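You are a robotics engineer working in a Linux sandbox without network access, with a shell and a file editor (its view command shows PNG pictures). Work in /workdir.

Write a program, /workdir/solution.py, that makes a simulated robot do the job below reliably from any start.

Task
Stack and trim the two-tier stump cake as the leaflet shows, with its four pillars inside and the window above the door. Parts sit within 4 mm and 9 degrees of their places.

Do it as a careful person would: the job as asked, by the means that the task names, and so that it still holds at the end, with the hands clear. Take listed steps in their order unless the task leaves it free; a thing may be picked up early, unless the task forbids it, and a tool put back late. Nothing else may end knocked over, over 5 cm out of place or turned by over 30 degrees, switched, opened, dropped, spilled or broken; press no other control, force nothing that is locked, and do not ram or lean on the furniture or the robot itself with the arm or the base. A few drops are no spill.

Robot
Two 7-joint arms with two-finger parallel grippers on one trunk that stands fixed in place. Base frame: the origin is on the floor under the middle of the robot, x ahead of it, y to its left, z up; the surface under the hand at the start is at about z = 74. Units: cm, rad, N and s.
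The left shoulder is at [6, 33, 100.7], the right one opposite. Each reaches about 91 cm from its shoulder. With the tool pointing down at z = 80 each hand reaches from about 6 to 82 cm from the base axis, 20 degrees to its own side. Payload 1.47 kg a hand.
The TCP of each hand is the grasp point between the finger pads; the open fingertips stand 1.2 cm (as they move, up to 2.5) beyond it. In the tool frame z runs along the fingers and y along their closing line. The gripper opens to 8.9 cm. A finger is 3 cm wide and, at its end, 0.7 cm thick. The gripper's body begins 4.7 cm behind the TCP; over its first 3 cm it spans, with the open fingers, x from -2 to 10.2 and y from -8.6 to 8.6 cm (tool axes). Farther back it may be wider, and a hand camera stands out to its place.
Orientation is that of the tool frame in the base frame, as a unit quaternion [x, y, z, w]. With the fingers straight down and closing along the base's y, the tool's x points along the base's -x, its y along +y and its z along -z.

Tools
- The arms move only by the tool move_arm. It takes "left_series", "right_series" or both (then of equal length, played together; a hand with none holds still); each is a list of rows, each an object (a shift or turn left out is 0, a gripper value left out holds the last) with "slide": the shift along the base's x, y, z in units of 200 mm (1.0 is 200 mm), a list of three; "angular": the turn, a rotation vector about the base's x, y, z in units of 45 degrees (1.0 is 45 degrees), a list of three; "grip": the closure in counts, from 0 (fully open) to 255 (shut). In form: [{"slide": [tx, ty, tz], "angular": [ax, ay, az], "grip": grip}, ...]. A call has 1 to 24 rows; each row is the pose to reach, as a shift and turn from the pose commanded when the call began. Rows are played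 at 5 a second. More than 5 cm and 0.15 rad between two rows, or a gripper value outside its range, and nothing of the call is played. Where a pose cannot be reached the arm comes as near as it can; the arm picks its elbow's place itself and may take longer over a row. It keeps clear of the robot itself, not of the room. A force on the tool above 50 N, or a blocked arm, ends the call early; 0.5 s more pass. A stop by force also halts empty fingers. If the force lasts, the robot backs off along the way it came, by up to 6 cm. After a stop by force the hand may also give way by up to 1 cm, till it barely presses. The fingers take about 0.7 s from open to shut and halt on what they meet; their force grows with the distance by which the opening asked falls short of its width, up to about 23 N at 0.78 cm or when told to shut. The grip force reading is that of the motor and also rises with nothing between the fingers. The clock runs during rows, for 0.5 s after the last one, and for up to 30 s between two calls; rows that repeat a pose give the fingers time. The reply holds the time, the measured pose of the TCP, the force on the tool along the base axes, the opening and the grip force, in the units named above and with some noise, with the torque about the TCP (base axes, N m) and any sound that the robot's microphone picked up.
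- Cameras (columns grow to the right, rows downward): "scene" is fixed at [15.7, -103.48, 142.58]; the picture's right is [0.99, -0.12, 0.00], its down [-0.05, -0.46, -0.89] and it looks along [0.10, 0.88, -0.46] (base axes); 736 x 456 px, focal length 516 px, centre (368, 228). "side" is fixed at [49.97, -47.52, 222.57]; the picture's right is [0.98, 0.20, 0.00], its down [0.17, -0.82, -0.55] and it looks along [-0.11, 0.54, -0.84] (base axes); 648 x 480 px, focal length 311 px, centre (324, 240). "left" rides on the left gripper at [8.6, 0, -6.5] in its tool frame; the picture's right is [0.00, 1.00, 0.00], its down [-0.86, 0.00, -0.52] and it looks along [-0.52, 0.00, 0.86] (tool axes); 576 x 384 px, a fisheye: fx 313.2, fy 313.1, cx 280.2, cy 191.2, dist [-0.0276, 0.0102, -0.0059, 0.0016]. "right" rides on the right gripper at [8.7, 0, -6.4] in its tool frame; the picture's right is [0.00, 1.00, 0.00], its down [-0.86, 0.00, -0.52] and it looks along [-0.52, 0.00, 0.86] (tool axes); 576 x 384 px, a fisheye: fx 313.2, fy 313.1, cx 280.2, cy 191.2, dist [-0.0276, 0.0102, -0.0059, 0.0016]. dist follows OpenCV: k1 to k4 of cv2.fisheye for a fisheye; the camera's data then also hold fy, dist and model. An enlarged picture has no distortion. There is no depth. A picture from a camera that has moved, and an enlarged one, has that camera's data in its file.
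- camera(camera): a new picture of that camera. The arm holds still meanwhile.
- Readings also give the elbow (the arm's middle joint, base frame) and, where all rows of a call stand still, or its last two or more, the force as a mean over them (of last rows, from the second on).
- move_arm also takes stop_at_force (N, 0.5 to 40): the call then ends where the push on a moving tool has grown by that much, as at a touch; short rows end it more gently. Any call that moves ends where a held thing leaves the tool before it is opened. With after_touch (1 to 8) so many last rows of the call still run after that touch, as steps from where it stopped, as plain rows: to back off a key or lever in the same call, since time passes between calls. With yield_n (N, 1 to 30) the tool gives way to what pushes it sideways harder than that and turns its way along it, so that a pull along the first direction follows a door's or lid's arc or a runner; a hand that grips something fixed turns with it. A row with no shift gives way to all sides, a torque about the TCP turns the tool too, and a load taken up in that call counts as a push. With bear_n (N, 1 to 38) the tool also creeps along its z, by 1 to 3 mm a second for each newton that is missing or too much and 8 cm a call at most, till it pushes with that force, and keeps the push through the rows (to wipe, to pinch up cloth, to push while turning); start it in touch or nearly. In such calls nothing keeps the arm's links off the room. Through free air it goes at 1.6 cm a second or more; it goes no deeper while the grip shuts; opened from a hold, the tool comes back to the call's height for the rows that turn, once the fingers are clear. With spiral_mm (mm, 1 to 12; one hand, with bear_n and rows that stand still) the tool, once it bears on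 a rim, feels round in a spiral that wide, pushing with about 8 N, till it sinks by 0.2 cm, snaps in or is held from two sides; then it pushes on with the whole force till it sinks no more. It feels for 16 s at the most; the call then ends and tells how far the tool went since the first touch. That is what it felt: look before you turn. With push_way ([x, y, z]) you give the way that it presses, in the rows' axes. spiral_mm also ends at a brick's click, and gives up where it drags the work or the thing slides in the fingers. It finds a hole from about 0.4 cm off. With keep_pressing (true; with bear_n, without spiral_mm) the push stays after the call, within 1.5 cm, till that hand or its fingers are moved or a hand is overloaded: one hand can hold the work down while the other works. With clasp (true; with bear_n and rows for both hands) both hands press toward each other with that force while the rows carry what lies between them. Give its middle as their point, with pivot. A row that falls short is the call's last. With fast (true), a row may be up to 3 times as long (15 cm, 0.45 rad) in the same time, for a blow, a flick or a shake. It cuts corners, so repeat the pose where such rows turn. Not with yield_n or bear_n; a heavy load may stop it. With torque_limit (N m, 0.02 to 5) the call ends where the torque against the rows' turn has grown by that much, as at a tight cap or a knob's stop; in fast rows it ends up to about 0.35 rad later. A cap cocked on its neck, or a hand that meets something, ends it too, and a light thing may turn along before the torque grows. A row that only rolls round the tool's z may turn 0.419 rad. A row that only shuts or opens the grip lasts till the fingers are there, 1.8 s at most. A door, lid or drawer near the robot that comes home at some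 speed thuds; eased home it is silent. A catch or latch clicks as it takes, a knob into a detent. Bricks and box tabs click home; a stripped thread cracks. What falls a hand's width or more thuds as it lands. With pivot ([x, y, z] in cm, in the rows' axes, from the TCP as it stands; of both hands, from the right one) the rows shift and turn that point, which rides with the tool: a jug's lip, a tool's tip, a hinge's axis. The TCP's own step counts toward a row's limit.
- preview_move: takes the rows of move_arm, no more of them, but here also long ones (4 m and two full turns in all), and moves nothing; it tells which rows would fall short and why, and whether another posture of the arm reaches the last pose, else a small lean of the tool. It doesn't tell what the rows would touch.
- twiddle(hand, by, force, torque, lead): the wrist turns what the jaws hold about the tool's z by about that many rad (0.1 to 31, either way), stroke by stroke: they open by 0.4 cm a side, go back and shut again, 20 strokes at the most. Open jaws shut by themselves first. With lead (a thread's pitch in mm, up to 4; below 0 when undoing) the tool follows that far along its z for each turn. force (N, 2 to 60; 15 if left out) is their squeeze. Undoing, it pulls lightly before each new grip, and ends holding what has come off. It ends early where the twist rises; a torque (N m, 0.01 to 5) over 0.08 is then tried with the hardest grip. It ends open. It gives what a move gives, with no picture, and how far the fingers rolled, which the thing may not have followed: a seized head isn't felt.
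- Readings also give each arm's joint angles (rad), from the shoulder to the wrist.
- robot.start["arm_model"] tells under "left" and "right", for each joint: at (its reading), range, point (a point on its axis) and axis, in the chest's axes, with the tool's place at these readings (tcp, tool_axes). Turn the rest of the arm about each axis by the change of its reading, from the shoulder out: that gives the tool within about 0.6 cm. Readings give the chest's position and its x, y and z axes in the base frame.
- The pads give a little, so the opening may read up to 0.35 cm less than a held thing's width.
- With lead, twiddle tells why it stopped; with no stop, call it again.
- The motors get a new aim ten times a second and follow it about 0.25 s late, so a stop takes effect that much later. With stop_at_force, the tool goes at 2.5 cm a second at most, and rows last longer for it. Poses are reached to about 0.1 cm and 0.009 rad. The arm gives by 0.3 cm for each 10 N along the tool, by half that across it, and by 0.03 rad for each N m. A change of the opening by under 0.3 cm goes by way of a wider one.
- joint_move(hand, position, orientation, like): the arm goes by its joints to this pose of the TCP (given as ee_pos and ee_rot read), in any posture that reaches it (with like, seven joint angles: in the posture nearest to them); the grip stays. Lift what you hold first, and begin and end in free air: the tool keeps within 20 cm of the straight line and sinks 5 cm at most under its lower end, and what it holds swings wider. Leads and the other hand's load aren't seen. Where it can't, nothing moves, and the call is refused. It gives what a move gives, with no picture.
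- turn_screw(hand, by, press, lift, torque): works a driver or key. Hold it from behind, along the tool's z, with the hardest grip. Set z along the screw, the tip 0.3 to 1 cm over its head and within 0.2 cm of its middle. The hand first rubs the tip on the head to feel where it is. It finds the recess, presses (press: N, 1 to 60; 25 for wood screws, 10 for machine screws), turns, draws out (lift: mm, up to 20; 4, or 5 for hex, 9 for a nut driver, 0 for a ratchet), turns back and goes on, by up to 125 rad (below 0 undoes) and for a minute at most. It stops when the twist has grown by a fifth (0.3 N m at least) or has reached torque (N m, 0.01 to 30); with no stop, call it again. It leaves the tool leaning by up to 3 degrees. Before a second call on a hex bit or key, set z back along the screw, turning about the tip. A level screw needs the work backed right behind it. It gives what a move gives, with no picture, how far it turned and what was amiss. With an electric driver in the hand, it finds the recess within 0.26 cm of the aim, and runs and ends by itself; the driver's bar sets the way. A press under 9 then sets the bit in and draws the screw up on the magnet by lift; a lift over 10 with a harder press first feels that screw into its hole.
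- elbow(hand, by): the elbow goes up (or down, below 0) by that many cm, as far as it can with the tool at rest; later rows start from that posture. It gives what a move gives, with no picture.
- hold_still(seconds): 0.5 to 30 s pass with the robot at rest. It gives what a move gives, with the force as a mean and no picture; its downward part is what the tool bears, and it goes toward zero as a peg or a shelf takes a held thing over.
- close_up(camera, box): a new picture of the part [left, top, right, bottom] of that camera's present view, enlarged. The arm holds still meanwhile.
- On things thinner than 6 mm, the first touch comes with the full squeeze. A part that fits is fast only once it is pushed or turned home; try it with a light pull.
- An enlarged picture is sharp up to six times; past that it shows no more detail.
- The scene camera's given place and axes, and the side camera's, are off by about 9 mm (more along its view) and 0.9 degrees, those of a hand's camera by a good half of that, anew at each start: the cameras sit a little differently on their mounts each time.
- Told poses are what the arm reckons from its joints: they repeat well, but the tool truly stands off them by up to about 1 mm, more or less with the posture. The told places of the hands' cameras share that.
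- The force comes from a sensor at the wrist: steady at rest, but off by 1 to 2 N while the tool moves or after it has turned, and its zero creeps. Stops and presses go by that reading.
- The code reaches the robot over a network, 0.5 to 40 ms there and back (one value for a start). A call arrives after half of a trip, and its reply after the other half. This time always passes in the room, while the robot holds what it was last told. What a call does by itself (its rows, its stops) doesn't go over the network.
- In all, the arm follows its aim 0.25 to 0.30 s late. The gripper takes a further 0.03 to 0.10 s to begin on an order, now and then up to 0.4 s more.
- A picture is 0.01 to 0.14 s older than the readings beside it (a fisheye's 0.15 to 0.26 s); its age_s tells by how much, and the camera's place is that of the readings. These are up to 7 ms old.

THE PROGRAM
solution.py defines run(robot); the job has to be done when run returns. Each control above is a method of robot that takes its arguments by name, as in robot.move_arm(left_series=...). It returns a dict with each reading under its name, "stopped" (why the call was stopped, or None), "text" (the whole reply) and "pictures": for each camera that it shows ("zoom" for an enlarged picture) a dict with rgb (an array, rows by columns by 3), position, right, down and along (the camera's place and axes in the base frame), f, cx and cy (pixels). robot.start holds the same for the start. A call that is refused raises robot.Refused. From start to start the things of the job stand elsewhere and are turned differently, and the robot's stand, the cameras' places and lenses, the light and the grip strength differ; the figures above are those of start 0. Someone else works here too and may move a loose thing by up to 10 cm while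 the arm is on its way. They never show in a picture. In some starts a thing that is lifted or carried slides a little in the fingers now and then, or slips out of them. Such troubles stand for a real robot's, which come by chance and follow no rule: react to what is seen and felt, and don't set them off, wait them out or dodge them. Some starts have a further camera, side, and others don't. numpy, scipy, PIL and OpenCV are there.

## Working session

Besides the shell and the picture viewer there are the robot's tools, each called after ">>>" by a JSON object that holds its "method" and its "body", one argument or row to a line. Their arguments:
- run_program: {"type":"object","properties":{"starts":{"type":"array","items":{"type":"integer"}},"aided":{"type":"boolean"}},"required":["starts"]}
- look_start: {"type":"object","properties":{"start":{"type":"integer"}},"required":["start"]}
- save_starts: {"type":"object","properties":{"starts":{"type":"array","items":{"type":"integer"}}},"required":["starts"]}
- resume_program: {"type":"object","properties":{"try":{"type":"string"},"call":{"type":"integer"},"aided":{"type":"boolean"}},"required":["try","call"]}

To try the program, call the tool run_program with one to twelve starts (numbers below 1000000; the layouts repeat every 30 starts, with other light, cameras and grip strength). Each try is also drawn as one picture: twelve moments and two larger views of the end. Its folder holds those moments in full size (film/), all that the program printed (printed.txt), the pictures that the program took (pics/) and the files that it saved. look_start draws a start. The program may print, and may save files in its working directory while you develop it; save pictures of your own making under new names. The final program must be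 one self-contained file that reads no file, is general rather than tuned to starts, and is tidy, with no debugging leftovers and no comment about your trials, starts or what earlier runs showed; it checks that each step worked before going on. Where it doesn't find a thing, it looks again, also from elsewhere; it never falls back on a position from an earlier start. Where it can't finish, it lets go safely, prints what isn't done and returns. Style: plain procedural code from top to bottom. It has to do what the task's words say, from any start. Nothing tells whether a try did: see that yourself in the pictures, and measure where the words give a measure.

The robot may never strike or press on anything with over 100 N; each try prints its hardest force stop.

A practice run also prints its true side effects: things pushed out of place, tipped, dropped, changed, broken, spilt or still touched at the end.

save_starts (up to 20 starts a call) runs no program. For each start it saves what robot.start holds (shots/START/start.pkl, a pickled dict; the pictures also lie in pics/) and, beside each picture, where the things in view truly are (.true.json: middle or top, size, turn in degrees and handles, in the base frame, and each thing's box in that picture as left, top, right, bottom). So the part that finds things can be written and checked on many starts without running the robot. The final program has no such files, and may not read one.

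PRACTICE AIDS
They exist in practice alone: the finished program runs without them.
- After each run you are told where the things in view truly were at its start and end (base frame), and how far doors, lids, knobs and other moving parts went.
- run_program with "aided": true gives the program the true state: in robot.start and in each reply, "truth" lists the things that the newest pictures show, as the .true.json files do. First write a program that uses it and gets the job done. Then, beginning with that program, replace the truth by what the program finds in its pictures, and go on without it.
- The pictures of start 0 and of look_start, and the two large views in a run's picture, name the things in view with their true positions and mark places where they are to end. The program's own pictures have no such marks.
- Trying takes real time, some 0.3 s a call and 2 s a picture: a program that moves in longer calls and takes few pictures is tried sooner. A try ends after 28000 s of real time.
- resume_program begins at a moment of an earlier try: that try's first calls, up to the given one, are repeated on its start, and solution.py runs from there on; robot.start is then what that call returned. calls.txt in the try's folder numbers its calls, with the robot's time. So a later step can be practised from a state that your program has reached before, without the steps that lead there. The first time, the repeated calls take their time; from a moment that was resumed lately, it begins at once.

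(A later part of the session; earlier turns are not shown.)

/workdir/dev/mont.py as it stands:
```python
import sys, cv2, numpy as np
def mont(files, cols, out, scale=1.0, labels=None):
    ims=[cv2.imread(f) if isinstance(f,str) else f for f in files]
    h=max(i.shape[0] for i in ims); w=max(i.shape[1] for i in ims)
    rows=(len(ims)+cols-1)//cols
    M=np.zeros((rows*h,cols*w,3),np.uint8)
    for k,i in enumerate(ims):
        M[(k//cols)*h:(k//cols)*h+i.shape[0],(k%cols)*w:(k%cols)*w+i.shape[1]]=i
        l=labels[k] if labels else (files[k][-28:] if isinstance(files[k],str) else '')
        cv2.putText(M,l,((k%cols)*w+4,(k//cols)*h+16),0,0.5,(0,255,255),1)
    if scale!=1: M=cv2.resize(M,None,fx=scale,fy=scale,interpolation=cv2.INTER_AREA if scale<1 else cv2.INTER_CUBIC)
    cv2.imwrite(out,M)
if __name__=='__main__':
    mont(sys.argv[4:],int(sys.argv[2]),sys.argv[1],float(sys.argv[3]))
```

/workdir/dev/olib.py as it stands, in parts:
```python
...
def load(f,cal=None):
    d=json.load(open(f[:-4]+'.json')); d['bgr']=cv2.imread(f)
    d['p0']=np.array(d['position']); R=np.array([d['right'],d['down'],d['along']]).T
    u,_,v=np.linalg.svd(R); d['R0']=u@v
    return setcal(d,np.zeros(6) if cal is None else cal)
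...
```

View /workdir/pics/m1.png

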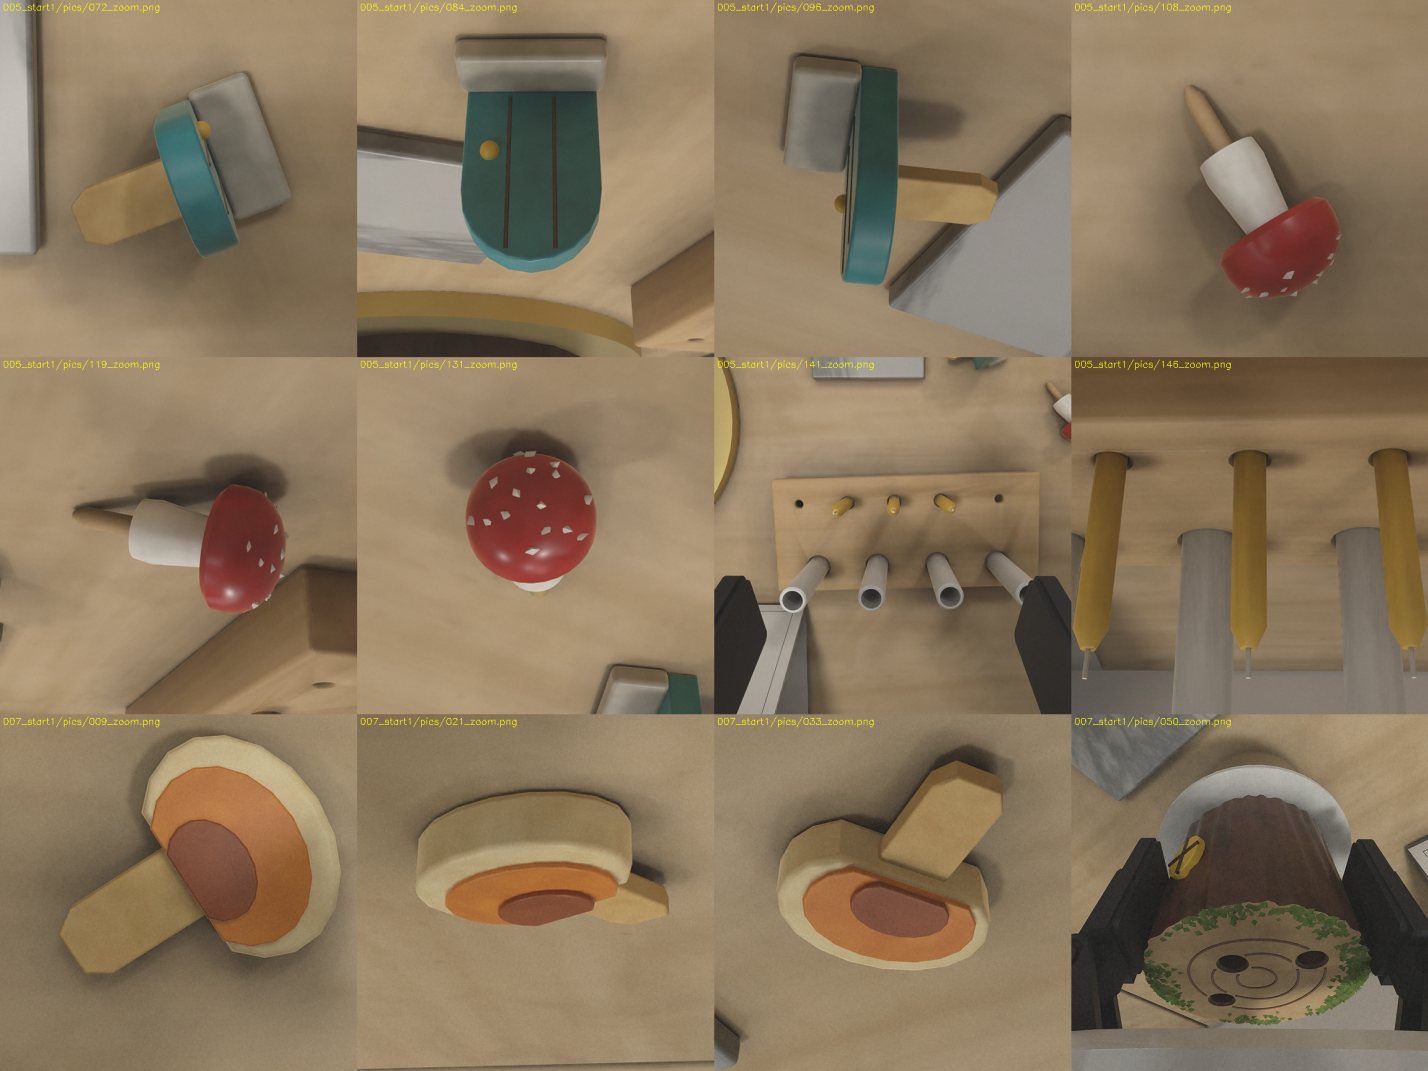

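View /workdir/pics/m2.png

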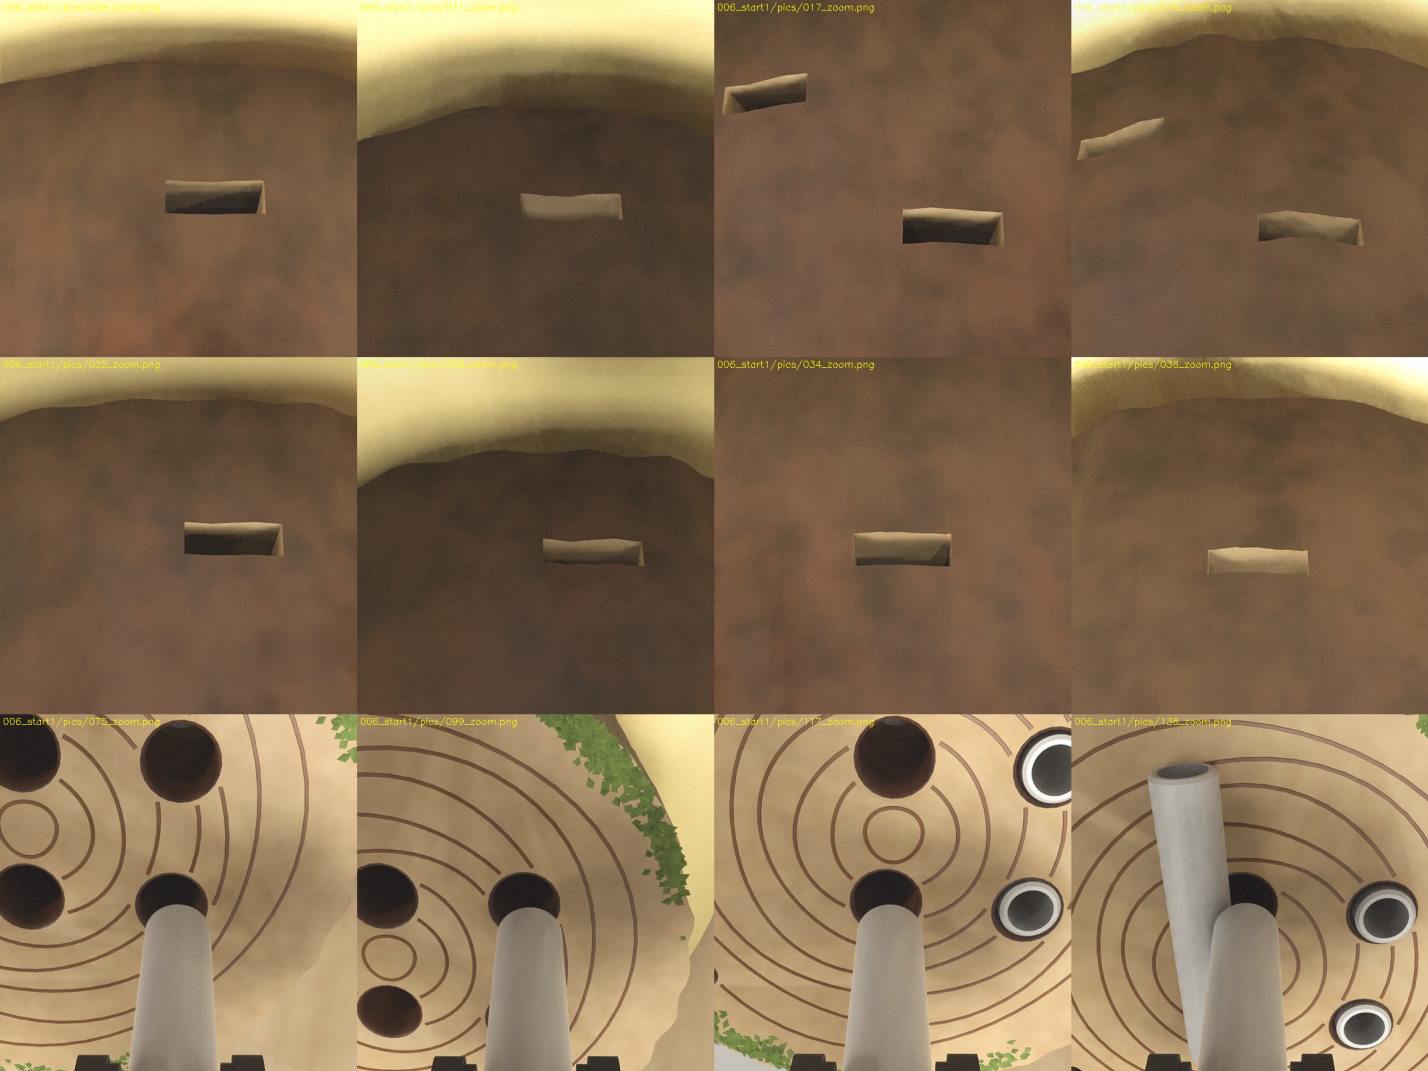

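```bash
mkdir -p /workdir/dev/src && cd /workdir/dev/src && cat > a_base.py <<'EOF'
"""Stack and trim the two-tier stump cake.

The hand cameras are calibrated on the cake's holes. Each part is then found by its colour,
measured by fitting its outline, gripped, measured again in the fingers, felt into its hole
or slot and checked in a picture. Units are cm, N and degrees; joint angles are in rad.
A pose is a 4 x 4 matrix, a shape is a list of convex solids.
"""
import itertools
import math

import cv2
import numpy as np
from numpy.linalg import inv, norm
from scipy import ndimage
from scipy.optimize import least_squares
from scipy.spatial import ConvexHull
from scipy.spatial.transform import Rotation

HANDS = ("right", "left")
state = {}


# ---------------------------------------------------------------- poses and solids

def shift(x=0.0, y=0.0, z=0.0):
    pose = np.eye(4)
    pose[:3, 3] = x, y, z
    return pose


def turn(x=0.0, y=0.0, z=0.0):
    """The pose that turns by a rotation vector."""
    pose = np.eye(4)
    pose[:3, :3] = cv2.Rodrigues(np.radians([x, y, z], dtype=float))[0]
    return pose


def turn_of(pose):
    return np.degrees(Rotation.from_matrix(pose[..., :3, :3]).as_rotvec())


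def motion(six):
    return shift(*six[:3]) @ turn(*six[3:6])


def apply(pose, points):
    return np.asarray(points, float) @ pose[:3, :3].T + pose[:3, 3]


def tilt_of(pose):
    return math.degrees(math.acos(np.clip(pose[2, 2], -1, 1)))


def aim(heading, pitch=0.0, roll=0.0):
    """Fingers down, the camera looking toward heading, the fingers leaning that way by pitch."""
    return turn(z=heading) @ turn(y=-pitch) @ turn(x=roll) @ np.diag([-1.0, 1, -1, 1])


def box(xs, ys, zs):
    return np.array(list(itertools.product(xs, ys, zs)), float)


def lathe(profile, x=0.0, y=0.0, sides=24):
    """Corners of a round body, from (radius, height) pairs."""
    angles = np.arange(sides) * 2 * math.pi / sides
    return np.array([(x + r * math.cos(a), y + r * math.sin(a), z) for r, z in profile for a in angles])


def shelf(half_width, half_depth, middle, heights):
    """Corners of an elliptic layer that is cut off at y = 0."""
    cut = math.asin(-middle / half_depth)
    return np.array([(half_width * math.cos(a), middle + half_depth * math.sin(a), z)
                     for a in np.linspace(math.pi - cut, 2 * math.pi + cut, 20) for z in heights])


def solid(colour, *corners, sharp=True):
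    """A convex solid. The outline of a sharp one is exact enough to be fitted to pictures."""
    corners = np.vstack(corners)
    middle = (corners.min(0) + corners.max(0)) / 2
    return dict(colour=colour, corners=corners, sharp=sharp, middle=middle,
                size=norm(corners - middle, axis=1).max(),
                planes=np.unique(ConvexHull(corners).equations.round(5), axis=0))


def hole(x, y, z, radius):
    return solid("dark", lathe([(radius, z), (radius, z + 0.005)], x, y))


def placed(shape, pose):
    return [(pose, piece) for piece in shape]


def cast(bodies, eye, rays):
    """For each ray, the index of the first of the placed solids that it meets, and how far away."""
    first, far = np.full(len(rays), -1), np.full(len(rays), np.inf)
    for index, (pose, piece) in enumerate(bodies):
        origin = (eye - pose[:3, 3]) @ pose[:3, :3]
        to_middle = piece["middle"] - origin
        along = rays @ (pose[:3, :3] @ to_middle)
        near = np.flatnonzero(along ** 2 > to_middle @ to_middle - piece["size"] ** 2)
        if len(near):
            normals, offsets = piece["planes"][:, :3], piece["planes"][:, 3]
            slope = rays[near] @ (pose[:3, :3] @ normals.T) + 1e-12
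            meet = -(normals @ origin + offsets) / slope
            enter = np.where(slope < 0, meet, -np.inf).max(1)
            hit = (enter > 0) & (enter < far[near]) & (enter < np.where(slope > 0, meet, np.inf).min(1))
            first[near[hit]], far[near[hit]] = index, enter[hit]
    return first, far


def clearance(points, bodies, radii=0.0, enough=4.0):
    """The least distance, up to enough, between some points or balls and the placed solids."""
    least = enough
    radii = np.broadcast_to(radii, len(points))
    low, high = (points - radii[:, None]).min(0), (points + radii[:, None]).max(0)
    for pose, piece in bodies:
        middle = pose[:3, :3] @ piece["middle"] + pose[:3, 3]
        if norm(middle - np.clip(middle, low, high)) > piece["size"] + least:
            continue
        near = ((points - middle) ** 2).sum(1) < (piece["size"] + max(least, 0) + radii) ** 2
        if near.any():
            local = (points[near] - pose[:3, 3]) @ pose[:3, :3]
            outside = (local @ piece["planes"][:, :3].T + piece["planes"][:, 3]).max(1)
            least = min(least, (outside - radii[near]).min())
    return least


def skin(piece, spacing):
    """Points spread over the surface of a solid."""
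    found = [piece["corners"]]
    for a, b, c in piece["corners"][ConvexHull(piece["corners"]).simplices]:
        n = math.ceil(2 * max(norm(a - b), norm(b - c), norm(c - a)) / spacing)
        found.append([a + (b - a) * i / n + (c - a) * j / n for i in range(n + 1) for j in range(n + 1 - i)])
    found = np.vstack(found)
    first = np.unique(np.floor(found / spacing), axis=0, return_index=True)[1]
    return found[np.union1d(first, np.arange(len(piece["corners"])))]


# ---------------------------------------------------------------- shapes of the things

CAKE_HEIGHT = 10.2
PILLAR_HOLES = [(-2.103, 4.208), (2.103, 4.208), (-2.103, 0.0), (2.103, 0.0)]
TOADSTOOL_HOLES = [(-5.205, -5.413), (5.011, -5.611)]
CANDLE_HOLES = [(0.0, -1.4), (-2.4, 0.4), (2.4, 0.4)]
DOOR_SLOT = shift(0, -9.3, -6.26)
FUNGUS_SLOTS = [turn(z=angle) @ shift(0, -radius, height)
                for angle, radius, height in ((68.0, 9.35, -6.06), (45.5, 9.3, -3.88), (-45.5, 9.22, -3.88))]
TIER_SEAT = shift(0, 2.104, 0.15)
TIER_HEIGHT = 6.3
RACK_PILLARS = [(x, 2.8) for x in (-7.8, -2.6, 2.6, 7.8)]
RACK_CANDLES = [(x, -2.8) for x in (-4.0, 0.0, 4.0)]
RACK_FLOOR = 0.5

TAB = solid("plain", box((-0.78, 0.78), (0, 2.25), (-0.22, 0.22)), box((-0.48, 0.48), (2.7,), (-0.22, 0.22)))
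SHAPES = {
    "cake": [solid("plain", lathe([(9.35, -9), (9.35, 0)], sides=40), sharp=False),
             solid("plain", lathe([(13, -CAKE_HEIGHT), (13, -9)], sides=48), sharp=False)]
    + [hole(x, y, 0, 1.09) for x, y in PILLAR_HOLES] + [hole(x, y, 0, 0.46) for x, y in TOADSTOOL_HOLES],
    "tier": [solid("white", lathe([(6, 0), (6, 0.3)], sides=64)),
             solid("plain", lathe([(4.47, 0.3), (4.47, TIER_HEIGHT)], sides=32), sharp=False)]
    + [hole(x, y, TIER_HEIGHT, 0.625) for x, y in CANDLE_HOLES],
    "pillar": [solid("white", lathe([(0.9, 0), (0.9, 9.15)]))],
    "candle": [solid("yellow", lathe([(0.45, 0), (0.45, 6.4), (0.25, 6.8)], sides=16))],
    "door": [solid("teal", box((-1.8, 1.8), (-1.05, 0), (-2.7,)),
                   [(1.8 * math.cos(a), y, 0.7 + 1.8 * math.sin(a))
                    for a in np.linspace(0, math.pi, 11) for y in (-1.05, 0)]),
             solid("plain", box((-2, 2), (-2.9, -1.05), (-2.7, -2))), TAB],
    "fungus": [solid("orange", shelf(1.9, 1.55, -0.85, (0.6, 0.75))),
               solid("rust", shelf(1.05, 0.83, -0.5, (0.75, 0.9))),
               solid("plain", shelf(2.38, 1.92, -1.15, (-0.6, 0.6))), TAB],
    "toadstool": [solid("red", lathe([(1.35, 2.25), (1.6, 2.5), (1.58, 3), (1.35, 3.5), (0.8, 3.95), (0.1, 4.1)])),
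                  solid("white", lathe([(0.8, 0), (0.86, 0.5), (0.63, 2.25)], sides=16)),
                  solid("plain", lathe([(0.1, -2), (0.28, -1.6), (0.28, 0)], sides=12))],
    "rack": [solid("plain", box((-11.5, 11.5), (-5, 5), (0, 2.8)))],
    "ring": [solid("plain", lathe([(4.3, 0), (4.3, 4)]), sharp=False)],
    "leaflet": [solid("plain", box((0, 20), (-21.5, 21.5), (0,)), box((18.3, 20), (-21.5, 21.5), (27,)), sharp=False)],
}

FULL_OPEN = 8.88
FINGER = [solid("hand", box((-1.55, 1.55), (0, 0.85), (0,)), box((-1.55, 1.55), (0, 1.55), (-1.6, -4.1))),
          solid("hand", box((-1.45, 1.45), (0, 1.9), (-4.1,)), box((-1.45, 1.45), (0, 4.4), (-8.3, -9.5)))]
PALM = [solid("hand", box((-2.3, 2.3), (-5, 5), (-4.7,)), box((-3.8, 3.8), (-5.2, 5.2), (-9, -16))),
        solid("hand", box((7.2, 11), (-1.6, 1.6), (-10, -6.3)), box((3, 8), (-1.6, 1.6), (-13,))),
        solid("hand", box((-5.8, -3), (-1.7, 1.7), (-12.2, -7.8)))]
FINGER_SKIN = np.vstack([skin(FINGER[0], 0.6), skin(FINGER[1], 1.3)])
PALM_SKIN = np.vstack([skin(piece, 1.6) for piece in PALM])
LENS = np.array([[0, -0.8562, -0.5167, 8.65], [1, 0, 0, 0], [0, -0.5167, 0.8562, -6.45], [0, 0, 0, 1]])


def fingertip(opening):
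    """How far the fingertips stand beyond the TCP: they swing on links."""
    return math.sqrt(5.5 ** 2 - (3.5465 - (FULL_OPEN - opening) / 2) ** 2) - 3.004


def finger_poses(opening):
    return [turn(z=side) @ shift(0, opening / 2, fingertip(opening)) for side in (0, 180)]


def hand_skin(opening):
    return np.vstack([PALM_SKIN] + [apply(pose, FINGER_SKIN) for pose in finger_poses(opening)])
EOF
cat > b_vision.py <<'EOF'


# ---------------------------------------------------------------- pictures

# Ranges of log red/green, log green/blue (both against the table's) and log brightness.
COLOURS = {
    "red": ((0.40, 2.0), (-0.50, 0.05), (-2.5, 2.0)),
    "orange": ((0.16, 0.55), (0.17, 0.90), (-1.2, 2.0)),
    "rust": ((0.17, 0.52), (-0.10, 0.19), (-1.0, 2.0)),
    "teal": ((-1.50, -0.24), (-0.50, -0.02), (-2.5, 2.0)),
    "yellow": ((-0.03, 0.17), (0.24, 1.20), (-1.0, 2.0)),
    "moss": ((-0.50, -0.12), (0.08, 0.90), (-1.5, 2.0)),
    "white": ((-0.22, -0.04), (-0.38, -0.10), (-0.65, 2.0)),
    "dark": ((-2.00, 2.0), (-2.00, 2.00), (-9.0, -0.45)),
}


def project(pic, points):
    x, y, z = np.moveaxis((np.asarray(points, float) - pic["pose"][:3, 3]) @ pic["pose"][:3, :3], -1, 0)
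    if pic["dist"] is None:
        gain = 1 / np.maximum(z, 1e-3)
    else:
        radius = np.hypot(x, y) + 1e-9
        angle = np.arctan2(radius, z)
        gain = angle * np.polyval(pic["dist"], angle ** 2) / radius
    return np.stack([x * gain, y * gain], -1) * pic["f"] + pic["centre"]


def rays_of(pic, pixels):
    flat = (np.asarray(pixels, float) - pic["centre"]) / pic["f"]
    radius = norm(flat, axis=-1, keepdims=True) + 1e-9
    angle = np.arctan(radius)
    if pic["dist"] is not None:
        for _ in range(6):
            angle = radius / np.polyval(pic["dist"], angle ** 2)
    return np.concatenate([flat / radius * np.sin(angle), np.cos(angle)], -1) @ pic["pose"][:3, :3].T


def sample(image, pixels, outside=0.0):
    pixels = np.clip(pixels, -1e4, 1e4).astype(np.float32)
    return cv2.remap(image, pixels[..., 0], pixels[..., 1], cv2.INTER_LINEAR,
                     borderMode=cv2.BORDER_CONSTANT, borderValue=(outside,) * 3)


def within(pic, pixels, border=2):
    return ((pixels > border) & (pixels < np.array(pic["rgb"].shape[1::-1]) - 1 - border)).all(-1)


def tints(rgb):
    red, green, blue = np.moveaxis(np.log(rgb + 8), -1, 0)
    bright = np.log(rgb.mean(-1) + 8)
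    return np.stack([red - green, green - blue, bright - np.percentile(bright, 65)], -1).astype(np.float32)


def likeness(pic, colour):
    """How much each pixel has a colour, from 0 to 1."""
    if colour not in pic:
        tint = tints(pic["rgb"]) - state["table tint"][pic["hand"]]
        low, high = np.array(COLOURS[colour]).T
        inside = np.minimum(tint - low, high - tint) / (0.06, 0.08, 0.3) + 0.5
        pic[colour] = inside.clip(0, 1).prod(-1).astype(np.float32)
    return pic[colour]


def read_picture(hand, raw, tool, opening):
    """A camera's picture with its calibrated pose and the hand's own fingers as they stood."""
    told = np.eye(4)
    told[:3] = np.array([raw["right"], raw["down"], raw["along"], raw["position"]], float).T
    told[:3, :3] = Rotation.from_matrix(told[:3, :3]).as_matrix()
    told[:3, 3] += state["offset"][hand]
    fisheye = raw.get("dist") is not None and np.any(raw["dist"])
    return dict(hand=hand, told=told, pose=told @ state["mount"][hand], tool=tool,
                rgb=cv2.GaussianBlur(np.asarray(raw["rgb"], np.float32), (0, 0), 0.6 if fisheye else 1.0),
                f=np.array([raw["f"], raw.get("fy", raw["f"]) if fisheye else raw["f"]]),
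                centre=np.array([raw["cx"], raw["cy"]]) - 0.5,
                dist=np.r_[raw["dist"][::-1], 1.0] if fisheye else None,
                fingers=[body for pose in finger_poses(opening) for body in placed(FINGER, tool @ pose)]
                + placed(PALM[:1], tool))


def table_tint(pic):
    """The commonest tint of the surface in front of a hand camera."""
    xs, ys = np.meshgrid(np.arange(0, 28, 0.5), np.arange(-30, 30, 0.5))
    pixels = project(pic, np.stack([xs + pic["pose"][0, 3], ys + pic["pose"][1, 3], xs * 0 + state["table"]], -1))
    seen = sample(tints(pic["rgb"]), pixels)[within(pic, pixels)]
    seen = seen[seen[:, 2] > -0.5, :2]
    tint = np.median(seen[seen[:, 1] > np.percentile(seen[:, 1], 30)], axis=0)
    for width in (0.08, 0.05, 0.04):
        tint = np.median(seen[norm(seen - tint, axis=1) < width], axis=0)
    return np.r_[tint, 0.0]


# ---------------------------------------------------------------- fitting a shape to pictures

def outline(pic, shape, pose, others):
    """Points on the visible outlines of a shape, their outward normals in the picture, their solids."""
    scale = pic["f"][0] / norm(apply(pose, shape[0]["middle"]) - pic["pose"][:3, 3])
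    points, normals, owners = [], [], []
    for index, piece in enumerate(shape):
        if piece["sharp"]:
            flat = project(pic, apply(pose, piece["corners"]))
            ring = cv2.convexHull(flat.astype(np.float32), returnPoints=False)[:, 0]
            sides = flat[np.roll(ring, -1)] - flat[ring]
            lengths = norm(sides, axis=1) + 1e-9
            at = np.linspace(0, lengths.sum(), int(np.clip(lengths.sum() / scale / 0.16, 12, 200)), endpoint=False)
            side = np.searchsorted(np.cumsum(lengths), at, side="right")
            rest = ((np.cumsum(lengths)[side] - at) / lengths[side])[:, None]
            points.append(piece["corners"][ring[side]] * rest + piece["corners"][np.roll(ring, -1)[side]] * (1 - rest))
            normals.append(sides[side, ::-1] * (1, -1) / lengths[side, None])
            owners.append(np.full(len(at), index))
    points, normals, owners = np.vstack(points), np.vstack(normals), np.concatenate(owners)
    pixels, eye = project(pic, apply(pose, points)), pic["pose"][:3, 3]
    bodies = placed(shape, pose) + others + pic["fingers"]
    inner = cast(bodies, eye, rays_of(pic, pixels - normals * 0.04 * scale))[0]
    outer, outer_far = cast(bodies, eye, rays_of(pic, pixels + normals * 0.1 * scale))
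    hidden = (outer >= len(shape)) & (outer_far < norm(apply(pose, points) - eye, axis=1) - 0.5)
    keep = (inner == owners) & (outer != owners) & ~hidden & within(pic, pixels, 4)
    return points[keep], normals[keep], owners[keep], scale


def find_edges(pic, shape, pose, others, reach):
    """For each outline point, the picture's best edge within reach along its normal, and its strength."""
    points, normals, owners, scale = outline(pic, shape, pose, others)
    if not len(points):
        return None
    pixels = project(pic, apply(pose, points))
    blur = max(1.0, reach * scale / 14)
    gap, span = round(2.5 * blur), max(reach * scale, 2.0)
    steps = np.arange(-math.ceil(span) - gap, math.ceil(span) + gap + 1)
    lines = pixels[:, None] + normals[:, None] * steps[:, None]
    beside = normals[:, None, ::-1] * (1, -1) * max(1.0, 0.04 * scale)
    rgb = sum(sample(pic["rgb"], lines + k * beside) for k in (-1, 0, 1)) / 3
    slope = norm(ndimage.gaussian_filter1d(rgb, blur, axis=1, order=1, mode="nearest"), axis=2)
    contrast = slope * (blur + 1) * 2.5 / (rgb.mean(2) + 25) * within(pic, lines, gap)
    worth = contrast / (contrast + 0.15)
    for index in np.unique(owners):
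        if shape[index]["colour"] in COLOURS:
            mine = owners == index
            like = ndimage.gaussian_filter1d(sample(likeness(pic, shape[index]["colour"]), lines[mine]), blur, axis=1)
            worth[mine] *= (0.25 + 0.75 * np.roll(like, gap, 1)) * (1 - 0.6 * np.roll(like, -gap, 1))
    worth *= (slope >= np.roll(slope, 1, 1)) & (slope >= np.roll(slope, -1, 1)) & (abs(steps) <= span)
    best = (worth * np.exp(-0.7 * (steps / span) ** 2)).argmax(1).clip(1, len(steps) - 2)
    before, peak, after = (slope[np.arange(len(best)), best + k] for k in (-1, 0, 1))
    where = steps[best] + (0.5 * (before - after) / np.minimum(before - 2 * peak + after, -1e-6)).clip(-0.5, 0.5)
    return dict(pic=pic, points=points, normals=normals / scale, found=pixels + normals * where[:, None],
                worth=worth[np.arange(len(best)), best])


def misfit(edges, world):
    return ((project(edges["pic"], world) - edges["found"]) * edges["normals"]).sum(1)


def fit(pics, shape, pose, sigma, others=(), reach=0.6, axes=None):
    """Moves a pose till the shape's outline lies on the pictures' edges.

    sigma tells how far the pose may be off along and about the given axes (else its own).
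    Returns the pose and the share of the visible outline that has an edge.
    """
    axes = pose if axes is None else axes
    start, six, stiff = inv(axes) @ pose, np.zeros(6), 1 / np.array(sigma, float) ** 2
    reaches = [max(0.12, reach * 0.68 ** k) for k in range(math.ceil(math.log(reach / 0.12) / 0.385) + 2)]
    for reach in reaches:
        seen = [edges for pic in pics if (edges := find_edges(pic, shape, pose, list(others), reach))]
        if not seen:
            return pose, 0.0
        for _ in range(4):
            normal, push = np.diag(stiff), -stiff * six
            for edges in seen:
                world = apply(pose, edges["points"])
                error = misfit(edges, world)
                slope = np.stack([misfit(edges, world + 0.01 * axis) - error for axis in axes[:3, :3].T], 1) / 0.01
                rows = np.hstack([slope, np.radians(np.cross(apply(inv(axes), world) - six[:3], slope))])
                weight = edges["worth"] / (1 + (error / (0.3 * reach)) ** 2) / (0.02 + 0.15 * reach) ** 2
                normal += rows.T @ (rows * weight[:, None])
                push -= rows.T @ (error * weight)
            step = np.linalg.solve(normal, push)
            six = np.r_[six[:3] + step[:3], turn_of(turn(*step[3:]) @ turn(*six[3:]))]
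            pose = axes @ motion(six) @ start
    good = np.concatenate([(abs(misfit(e, apply(pose, e["points"]))) < 0.07) * np.minimum(1, e["worth"] / 0.25)
                           for e in seen])
    return pose, good.sum() / max(len(good), 20)


def colour_match(pics, shape, pose, others=(), around=None):
    """Overlap, from 0 to 1, of the pixels that have the shape's colours and those that should."""
    corners = apply(pose, np.vstack([piece["corners"] for piece in shape]))
    both = either = 1e-6
    for pic in pics:
        flat = project(pic, corners if around is None else around)
        xs, ys = np.meshgrid(*[np.linspace(low, high, 36) for low, high in zip(flat.min(0), flat.max(0))])
        pixels = np.stack([xs, ys], -1).reshape(1, -1, 2)
        first = cast(placed(shape, pose) + list(others) + pic["fingers"], pic["pose"][:3, 3], rays_of(pic, pixels[0]))[0]
        shown = (first < len(shape)) & within(pic, pixels[0])
        for colour in {piece["colour"] for piece in shape} & set(COLOURS):
            like = sample(likeness(pic, colour), pixels)[0] * shown
            should = np.isin(first, [i for i, piece in enumerate(shape) if piece["colour"] == colour]) & shown
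            both += like[should].sum()
            either += should.sum() + (0 if colour in ("white", "dark") else like[~should].sum())
    return both / either if either > 10 else 0.0
EOF
cd .. && cat > dl.py <<'EOF'
"""offline helpers: loads the src pieces into this namespace"""
import glob,json,pickle,os,sys,time
_d=os.path.dirname(os.path.abspath(__file__))
for _f in sorted(glob.glob(_d+'/src/*.py')): exec(compile(open(_f).read(),_f,'exec'))
from mont import mont
np.set_printoptions(precision=3,suppress=True,linewidth=160)
def reset():
    state.update({'offset':{h:np.zeros(3) for h in HANDS},'mount':{h:np.eye(4) for h in HANDS},'table':74.0,'table tint':{},'fisheye':{}})
def load_start(n):
    reset(); s=pickle.load(open(f'/workdir/shots/{n}/start.pkl','rb')); out={}
    for h in HANDS:
        T=shift(*s[h+'_ee_pos']); T[:3,:3]=Rotation.from_quat(s[h+'_ee_rot']).as_matrix()
        out[h]=read_picture(h,s['pictures'][h],T,8.88); state['table tint'][h]=table_tint(out[h])
    return s,out
def load_png(f,hand,opening=8.88):
    d=json.load(open(f[:-4]+'.json')); d['rgb']=cv2.imread(f)[...,::-1]
    p=read_picture(hand,d,np.eye(4),opening); return read_picture(hand,d,p['told']@inv(LENS),opening)
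def draw(pic,shape,pose,others=(),im=None,reach=0.12):
    im=np.ascontiguousarray(pic['rgb'][...,::-1].clip(0,255).astype(np.uint8)) if im is None else im
    e=find_edges(pic,shape,pose,list(others),reach)
    if e:
        w=apply(pose,e['points'])
        for u,r,k in zip(project(pic,w),misfit(e,w),e['worth']):
            cv2.circle(im,tuple(np.round(u*4).astype(int)),6 if pic['dist'] is None else 2,(0,255,0) if abs(r)<.07 and k>.12 else (255,0,255),-1,cv2.LINE_AA,2)
    return im
EOF
cat > t1.py <<'EOF'
from dl import *
load_start(1); print(state['table tint'])
for h in HANDS:
    c=np.load(f'cal1{h[0]}.npy'); state['mount'][h]=motion(np.r_[c[:3],np.degrees(c[3:6])])
sets={'door':('005','left',[72,78,84,90,96,102],shift(40.7,29.1,76.7)@turn(z=-159)),
'toadstool':('005','left',[108,114,119,125,131,136],shift(45.9,37.7,75)@turn(z=122)@turn(x=73)),
'fungus':('007','right',[9,15,21,27,33,39],shift(38.4,-51.8,74.6)@turn(z=-147))}
if __name__=='__main__':
  ims=[]
  for k,(r,h,ns,T) in sets.items():
    pics=[load_png(f'../runs/{r}_start1/pics/{n:03d}_zoom.png',h) for n in ns]
    t=time.time(); P,q=fit(pics,SHAPES[k],T,(1,1,1,20,20,20),reach=1.0); print(k,P[:3,3],turn_of(inv(T)@P),q,colour_match(pics,SHAPES[k],P),time.time()-t)
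    for p in pics:
        P1,q=fit([p],SHAPES[k],P,(1,1,1,20,20,20),reach=.3); D=inv(P)@P1; print('   single',D[:3,3],turn_of(D),round(q,2))
    ims+=[draw(p,SHAPES[k],P) for p in pics[:4]]
  mont(ims,4,'../pics/m1.png',0.62)
EOF
python3 t1.py
```

```text
{'right': array([0.13 , 0.244, 0.   ], dtype=float32), 'left': array([0.139, 0.229, 0.   ], dtype=float32)}
door [40.616 29.196 76.631] [ 0.383 -0.239 -1.271] 0.76791483 0.8673759139873175 0.4434359073638916
   single [-0.051 -0.023 -0.135] [ 1.041 -0.149  0.896] 0.84
   single [ 0.107 -0.008  0.079] [ 0.24  -1.083 -1.764] 0.93
   single [-0.037  0.075 -0.064] [-1.195  0.506  1.138] 0.96
   single [-0.137 -0.18  -0.09 ] [-2.504  1.806  2.748] 0.91
   single [0.003 0.07  0.035] [0.687 1.602 2.421] 0.88
   single [ 0.123 -0.13  -0.107] [-3.03  -1.054 -0.781] 0.96
toadstool [45.    37.227 74.706] [-0.016 -0.106 22.639] 0.90159297 0.8051227125531423 0.5342833995819092
   single [-0.171 -0.321 -0.016] [ 1.094 -0.457  0.251] 0.92
   single [ 0.005  0.006 -0.008] [ 0.752 -1.314 -0.036] 0.93
   single [-0.266  0.011 -0.091] [ 0.013 -0.375 -4.419] 0.89
   single [-0.033  0.081  0.024] [1.878 0.872 1.27 ] 0.88
   single [-0.011 -0.006  0.028] [-0.674  0.403 -1.967] 0.96
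   single [ 0.112 -0.225 -0.109] [-0.172  0.37   6.387] 0.9
fungus [ 38.541 -51.788  74.605] [0.51  0.837 0.046] 0.84531504 0.8143782888387646 0.5816755294799805
   single [0.032 0.058 0.219] [ 3.936  0.069 -0.148] 0.92
   single [-0.117  0.331 -0.204] [ 0.688 -1.885 -0.238] 0.93
   single [ 0.146  0.311 -0.07 ] [ 0.186 -0.242  3.747] 0.97
   single [-0.047  0.029  0.011] [-0.171  0.213  0.184] 0.93
   single [ 0.105 -0.231 -0.171] [-0.27   0.095  0.071] 0.9
   single [-0.142 -0.157 -0.146] [-1.014 -1.857  1.012] 0.85
```

View /workdir/pics/m1.png

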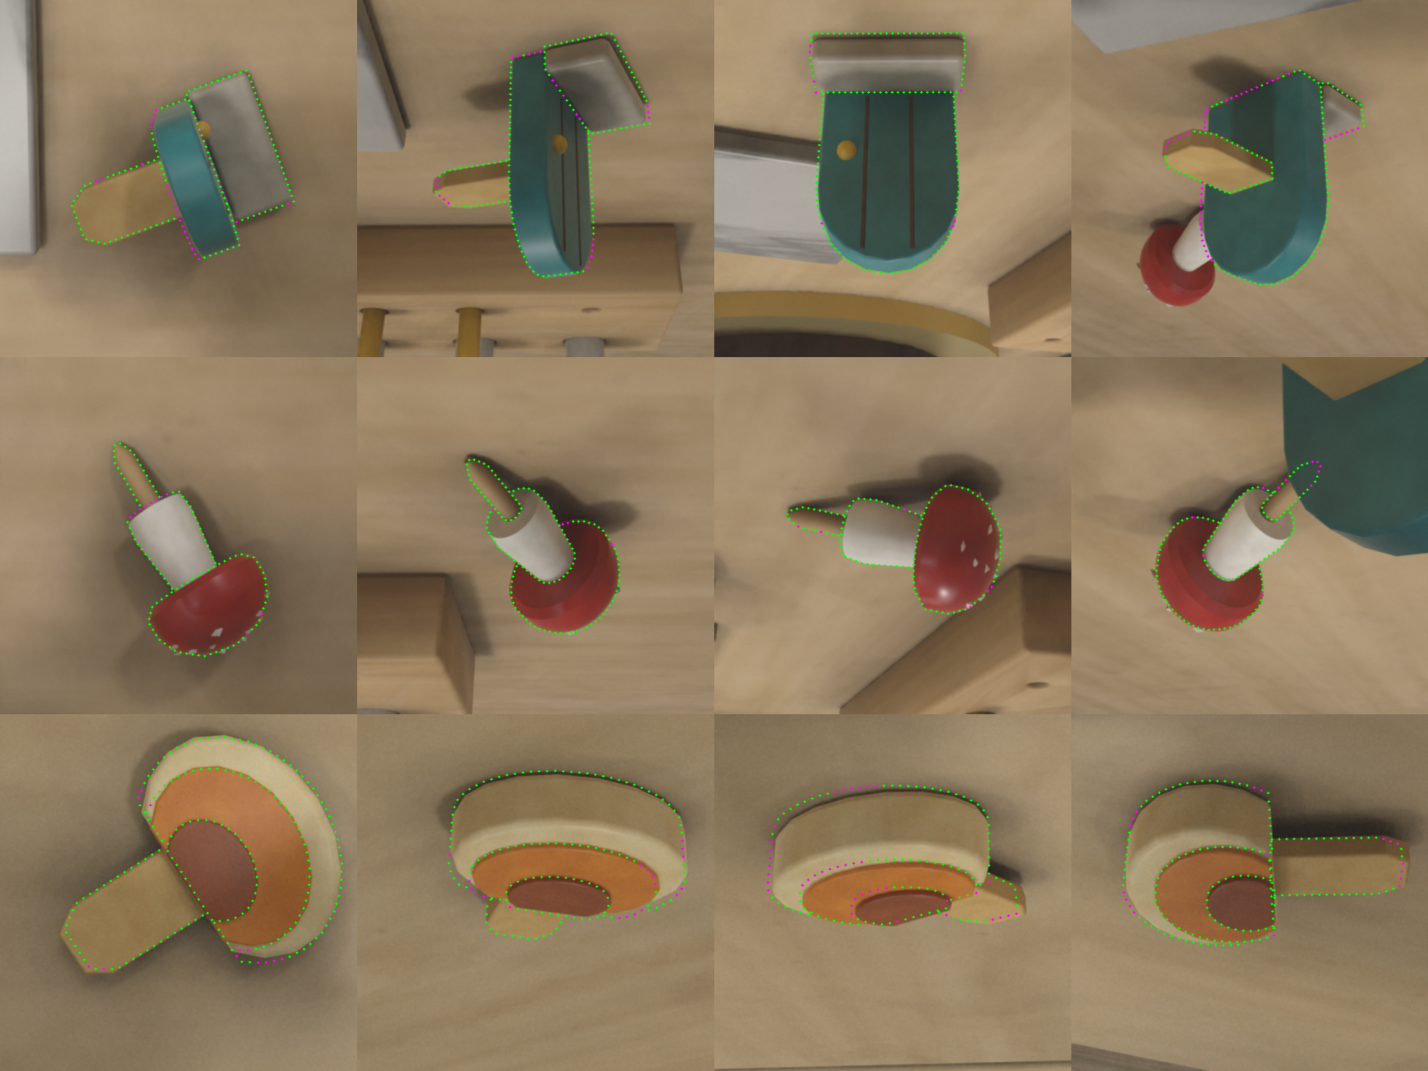

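```bash
cd /workdir/dev && cat > t2.py <<'EOF'
from t1 import *
import sys
def rbox(xs,ys,zs,b):
    out=[]
    for k in range(3):
        L=[(xs[0]+b,xs[1]-b),(ys[0]+b,ys[1]-b),(zs[0]+b,zs[1]-b)]; L[k]=(xs,ys,zs)[k]; out.append(box(*L))
    return np.vstack(out)
def tab(p): return [('plain',np.vstack([box((-p['tw'],p['tw']),(0,p['t1']),(-p['th'],p['th'])),box((-p['tw2'],p['tw2']),(p['t2'],),(-p['th2'],p['th2']))]))]
TP=dict(tw=.78,t1=2.25,th=.22,tw2=.48,t2=2.7,th2=.22)
def door(p):
    pan=[]
    for y,i in((0,p['b']),(-p['b'],0),(-p['d']+p['b'],0),(-p['d'],p['b'])):
        w=p['w']-i; pan+=[(w*math.cos(a),y,p['az']+w*math.sin(a)) for a in np.linspace(0,math.pi,11)]+[(s*w,y,p['z0']+i) for s in(-1,1)]
    return [('teal',np.array(pan)),('plain',rbox((-p['sw'],p['sw']),(p['sy'],p['sy1']),(p['z0'],p['sz']),p['sb']))]+tab(p)
def sh(a,b,cy,z,ycut=0,n=20):
    cut=math.asin((ycut-cy)/b); return np.array([(a*math.cos(t),cy+b*math.sin(t),z) for t in np.linspace(math.pi-cut,2*math.pi+cut,n)])
def fungus(p):
    return [('orange',np.vstack([sh(p['oa'],p['ob'],p['oy'],z) for z in(p['z1'],p['z2'])])),('rust',np.vstack([sh(p['ra'],p['rb'],p['ry'],z) for z in(p['z2'],p['z3'])])),
      ('plain',np.vstack([sh(p['a']-i,p['b']-i,p['cy'],z,-i) for z,i in((p['z0'],p['bb']),(p['z0']+p['bb'],0),(p['z1']-p['bv'],0),(p['z1'],p['bv']))]))]+tab(p)
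def toad(p):
    return [('red',lathe([(p['c0'],p['cz']),(p['c1'],p['cz']+.25),(p['c2'],p['cz']+.7),(p['c3'],p['cz']+1.2),(p['c4'],p['cz']+1.6),(.1,p['top'])])),
     ('white',lathe([(p['s0'],0),(p['s1'],.5),(p['s2'],p['cz'])],sides=16)),('plain',lathe([(p['p0'],p['pz']),(p['p1'],p['pz1']),(p['p1'],0)],sides=12))]
defs={'door':(door,dict(TP,b=.1,d=1.05,w=1.8,az=.7,z0=-2.7,sw=2.,sy=-2.9,sy1=-1.05,sz=-2.,sb=.1)),
'fungus':(fungus,dict(TP,oa=1.9,ob=1.55,oy=-.85,z1=.6,z2=.75,z3=.9,ra=1.05,rb=.83,ry=-.5,a=2.38,b=1.92,cy=-1.15,z0=-.6,bb=.1,bv=.1)),
'toadstool':(toad,dict(c0=1.35,cz=2.25,c1=1.6,c2=1.58,c3=1.35,c4=.8,top=4.1,s0=.8,s1=.86,s2=.63,p0=.1,pz=-2.,p1=.28,pz1=-1.6))}
def sd(flat,u):
    ring=cv2.convexHull(flat.astype(np.float32),returnPoints=False)[:,0]; a=flat[ring]; s=np.roll(a,-1,0)-a
    n=s[:,::-1]*(1,-1)/(norm(s,axis=1)[:,None]+1e-9); return (u@n.T-(a*n).sum(1)).max(1)
ims=[]
for k in sys.argv[1:]:
    r,h,ns,T=sets[k]; mk,p0=defs[k]; keys=list(p0); d0=np.array([p0[a] for a in keys]); n=len(keys)
    pics=[load_png(f'../runs/{r}_start1/pics/{m:03d}_zoom.png',h) for m in ns]
    T,q=fit(pics,SHAPES[k],T,(1,1,1,20,20,20),reach=1.0)
    x=np.r_[d0,np.zeros(6+3*len(pics))]
    pose=lambda x,i: shift(*x[n+6+3*i:n+9+3*i])@T@motion(x[n:n+6])
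    for reach in(.25,.18,.14,.12,.1):
        shape=[solid(c,v) for c,v in mk(dict(zip(keys,x)))]; obs=[]
        for i,p in enumerate(pics):
            e=find_edges(p,shape,pose(x,i),[],reach); own=outline(p,shape,pose(x,i),[]); obs.append((e,own[2],own[3]))
        def res(x):
            S=mk(dict(zip(keys,x))); out=[(x[:n]-d0)/.3*.02,x[n+6:]/.05*.02]
            for i,(e,own,sc) in enumerate(obs):
                for j,(c,v) in enumerate(S):
                    m=own==j
                    if m.any(): out.append(sd(project(pics[i],apply(pose(x,i),v)),e['found'][m])/sc*np.sqrt(e['worth'][m]))
            return np.concatenate(out)
        s=least_squares(res,x,loss='cauchy',f_scale=reach*.15,diff_step=None,max_nfev=12); x=s.x
    print(k,'mad',np.median(abs(s.fun)).round(4),{a:round(float(v),2) for a,v in zip(keys,x)}); print((T@motion(x[n:n+6]))[:3,3],tilt_of(T@motion(x[n:n+6])),x[n+6:].reshape(-1,3).round(2).tolist())
    shape=[solid(c,v) for c,v in mk(dict(zip(keys,x)))]
    for i,p in enumerate(pics):
        P=pose(x,i); P1,q=fit([p],shape,P,(1,1,1,20,20,20),reach=.2); D=inv(P)@P1; print('   single',D[:3,3],turn_of(D),round(q,2))
    ims+=[draw(p,shape,pose(x,i)) for i,p in enumerate(pics)]
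mont(ims,6,'../pics/m1.png',0.5)
EOF
time python3 t2.py door fungus toadstool
```

```text
{'right': array([0.13 , 0.244, 0.   ], dtype=float32), 'left': array([0.139, 0.229, 0.   ], dtype=float32)}
door mad 0.0048 {'tw': 0.78, 't1': 2.27, 'th': 0.23, 'tw2': 0.52, 't2': 2.81, 'th2': 0.23, 'b': 0.02, 'd': 0.93, 'w': 1.79, 'az': 0.71, 'z0': -2.67, 'sw': 1.92, 'sy': -2.71, 'sy1': -1.02, 'sz': -2.13, 'sb': -0.05}
[40.611 29.212 76.658] 0.1713246792504957 [[-0.01, 0.08, -0.01], [0.01, 0.01, 0.01], [0.04, -0.01, -0.03], [-0.05, -0.01, -0.01], [0.03, 0.0, 0.04], [-0.03, -0.01, 0.01]]
   single [-0.001  0.003 -0.032] [0.087 0.178 0.333] 0.86
   single [-0.032  0.022 -0.016] [ 0.231  0.143 -0.251] 1.0
   single [-0.002 -0.129  0.061] [ 2.71   0.009 -0.137] 0.99
   single [-0.001  0.    -0.   ] [-0.017 -0.087 -0.026] 0.99
   single [ 0.011  0.005 -0.006] [-0.083  0.375  0.081] 0.96
   single [ 0.003 -0.005 -0.005] [ 0.079 -0.402 -0.019] 0.98Traceback (most recent call last):
  File "/workdir/dev/t2.py", line 47, in <module>
    s=least_squares(res,x,loss='cauchy',f_scale=reach*.15,diff_step=None,max_nfev=12); x=s.x
    return func(*args, **kwargs)
    result = trf(vector_fun.fun, vector_fun.jac, x0, f0, J0, lb, ub, ftol, xtol,
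                 gtol, max_nfev, x_scale, loss_function, tr_solver,
                 tr_options.copy(), verbose, callback=callback_wrapped)
    return trf_no_bounds(
        fun, jac, x0, f0, J0, ftol, xtol, gtol, max_nfev, x_scale,
        loss_function, tr_solver, tr_options, verbose, callback=callback)
    f_new = fun(x_new)
    self._update_fun()
    ~~~~~~~~~~~~~~~~^^
    self.f = self.fun_wrapped(xp_copy(self.x))
             ~~~~~~~~~~~~~~~~^^^^^^^^^^^^^^^^^
    return np.atleast_1d(self.fun(x))
                         ~~~~~~~~^^^
    return self.f(x, *self.args, **self.kwargs)
           ~~~~~~^^^^^^^^^^^^^^^^^^^^^^^^^^^^^^
  File "/workdir/dev/t2.py", line 41, in res
    S=mk(dict(zip(keys,x))); out=[(x[:n]-d0)/.3*.02,x[n+6:]/.05*.02]
  File "/workdir/dev/t2.py", line 18, in fungus
    return [('orange',np.vstack([sh(p['oa'],p['ob'],p['oy'],z) for z in(p['z1'],p['z2'])])),('rust',np.vstack([sh(p['ra'],p['rb'],p['ry'],z) for z in(p['z2'],p['z3'])])),
                                 ~~^^^^^^^^^^^^^^^^^^^^^^^^^^^
  File "/workdir/dev/t2.py", line 16, in sh
    cut=math.asin((ycut-cy)/b); return np.array([(a*math.cos(t),cy+b*math.sin(t),z) for t in np.linspace(math.pi-cut,2*math.pi+cut,n)])
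ValueError: math domain error

real	0m4.966s
user	0m7.473s
sys	0m0.256s
```

```bash
cd /workdir/dev && sed -i 's|cut=math.asin((ycut-cy)/b)|cut=math.asin(np.clip((ycut-cy)/b,-1,1))|; s|s=least_squares(res,x,loss|s=least_squares(res,x,x_scale=np.r_[[.01]*(n+3),.3,.3,.3,[.01]*(3*len(pics))],bounds=(np.r_[np.where([a in("b","sb","bb","bv") and d<1 for a,d in p0.items()],0.001,d0-.4),[-9]*3,[-99]*3,[-1]*(3*len(pics))],np.r_[d0+.4,[9]*3,[99]*3,[1]*(3*len(pics))]),loss|; s|max_nfev=12|max_nfev=25|' t2.py && time python3 t2.py door fungus toadstool
```

```text
{'right': array([0.13 , 0.244, 0.   ], dtype=float32), 'left': array([0.139, 0.229, 0.   ], dtype=float32)}
door mad 0.0047 {'tw': 0.78, 't1': 2.27, 'th': 0.23, 'tw2': 0.51, 't2': 2.81, 'th2': 0.24, 'b': 0.03, 'd': 0.93, 'w': 1.79, 'az': 0.71, 'z0': -2.7, 'sw': 1.98, 'sy': -2.77, 'sy1': -0.97, 'sz': -2.07, 'sb': 0.0}
[40.598 29.216 76.653] 0.1516899937681965 [[0.01, 0.07, -0.04], [-0.01, 0.01, 0.02], [0.05, -0.01, -0.03], [-0.04, -0.01, -0.0], [0.04, -0.0, 0.04], [-0.03, 0.0, 0.01]]
   single [-0.003  0.003 -0.033] [0.069 0.114 0.304] 0.87
   single [-0.068  0.037 -0.034] [ 0.272  0.129 -0.147] 0.96
   single [ 0.002 -0.019  0.012] [ 0.839  0.042 -0.111] 0.99
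   single [-0.004 -0.005 -0.002] [-0.078 -0.056 -0.064] 0.99
   single [ 0.008  0.003 -0.005] [-0.04   0.4    0.026] 0.95
   single [-0.001  0.002  0.002] [-0.066 -0.476 -0.058] 0.99
fungus mad 0.0056 {'tw': 0.79, 't1': 2.31, 'th': 0.22, 'tw2': 0.5, 't2': 2.82, 'th2': 0.22, 'oa': 1.9, 'ob': 1.43, 'oy': -1.01, 'z1': 0.61, 'z2': 0.74, 'z3': 0.88, 'ra': 1.06, 'rb': 0.8, 'ry': -0.56, 'a': 2.38, 'b': 1.79, 'cy': -1.27, 'z0': -0.54, 'bb': 0.05, 'bv': 0.13}
[ 38.538 -51.811  74.616] 0.13803696992622022 [[0.01, -0.0, 0.04], [-0.01, 0.06, -0.02], [0.11, -0.01, 0.03], [-0.0, -0.01, -0.03], [-0.01, 0.02, -0.0], [-0.0, -0.0, -0.0]]
   single [-0.    -0.004 -0.003] [-0.553 -0.425  0.151] 1.0
   single [ 0.013 -0.025  0.014] [-0.015 -0.238 -0.203] 1.0
   single [ 0.002 -0.003 -0.003] [-0.224 -0.148 -0.118] 1.0
   single [-0.029 -0.001  0.014] [-0.296  0.405 -0.576] 1.0
   single [-0.011  0.023  0.022] [0.148 0.195 0.031] 1.0
   single [0.044 0.033 0.037] [ 0.297 -0.168 -0.097] 0.99
toadstool mad 0.0045 {'c0': 1.38, 'cz': 2.19, 'c1': 1.61, 'c2': 1.58, 'c3': 1.39, 'c4': 0.89, 'top': 3.93, 's0': 0.81, 's1': 0.86, 's2': 0.62, 'p0': 0.06, 'pz': -2.13, 'p1': 0.28, 'pz1': -1.71}
[45.056 37.242 74.724] 73.0518283006367 [[0.02, 0.03, 0.01], [-0.01, -0.02, -0.03], [0.01, -0.01, -0.02], [0.0, -0.0, 0.02], [-0.02, 0.0, 0.0], [-0.0, 0.0, 0.01]]
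   single [ 0.01  -0.002 -0.009] [  0.417  -0.249 -14.454] 0.93
   single [ 0.016  0.009 -0.009] [ 0.087 -0.327  1.769] 0.93
   single [-0.075  0.001 -0.034] [-0.066 -0.374  3.277] 0.9
   single [-0.008  0.013 -0.003] [0.31  0.26  1.094] 0.86
   single [-0.001 -0.004 -0.006] [-0.043  0.019 -0.098] 0.97
   single [ 0.013 -0.02  -0.013] [ 0.099  0.133 -2.816] 0.91
real	0m17.128s
user	0m28.694s
sys	0m0.342s
```

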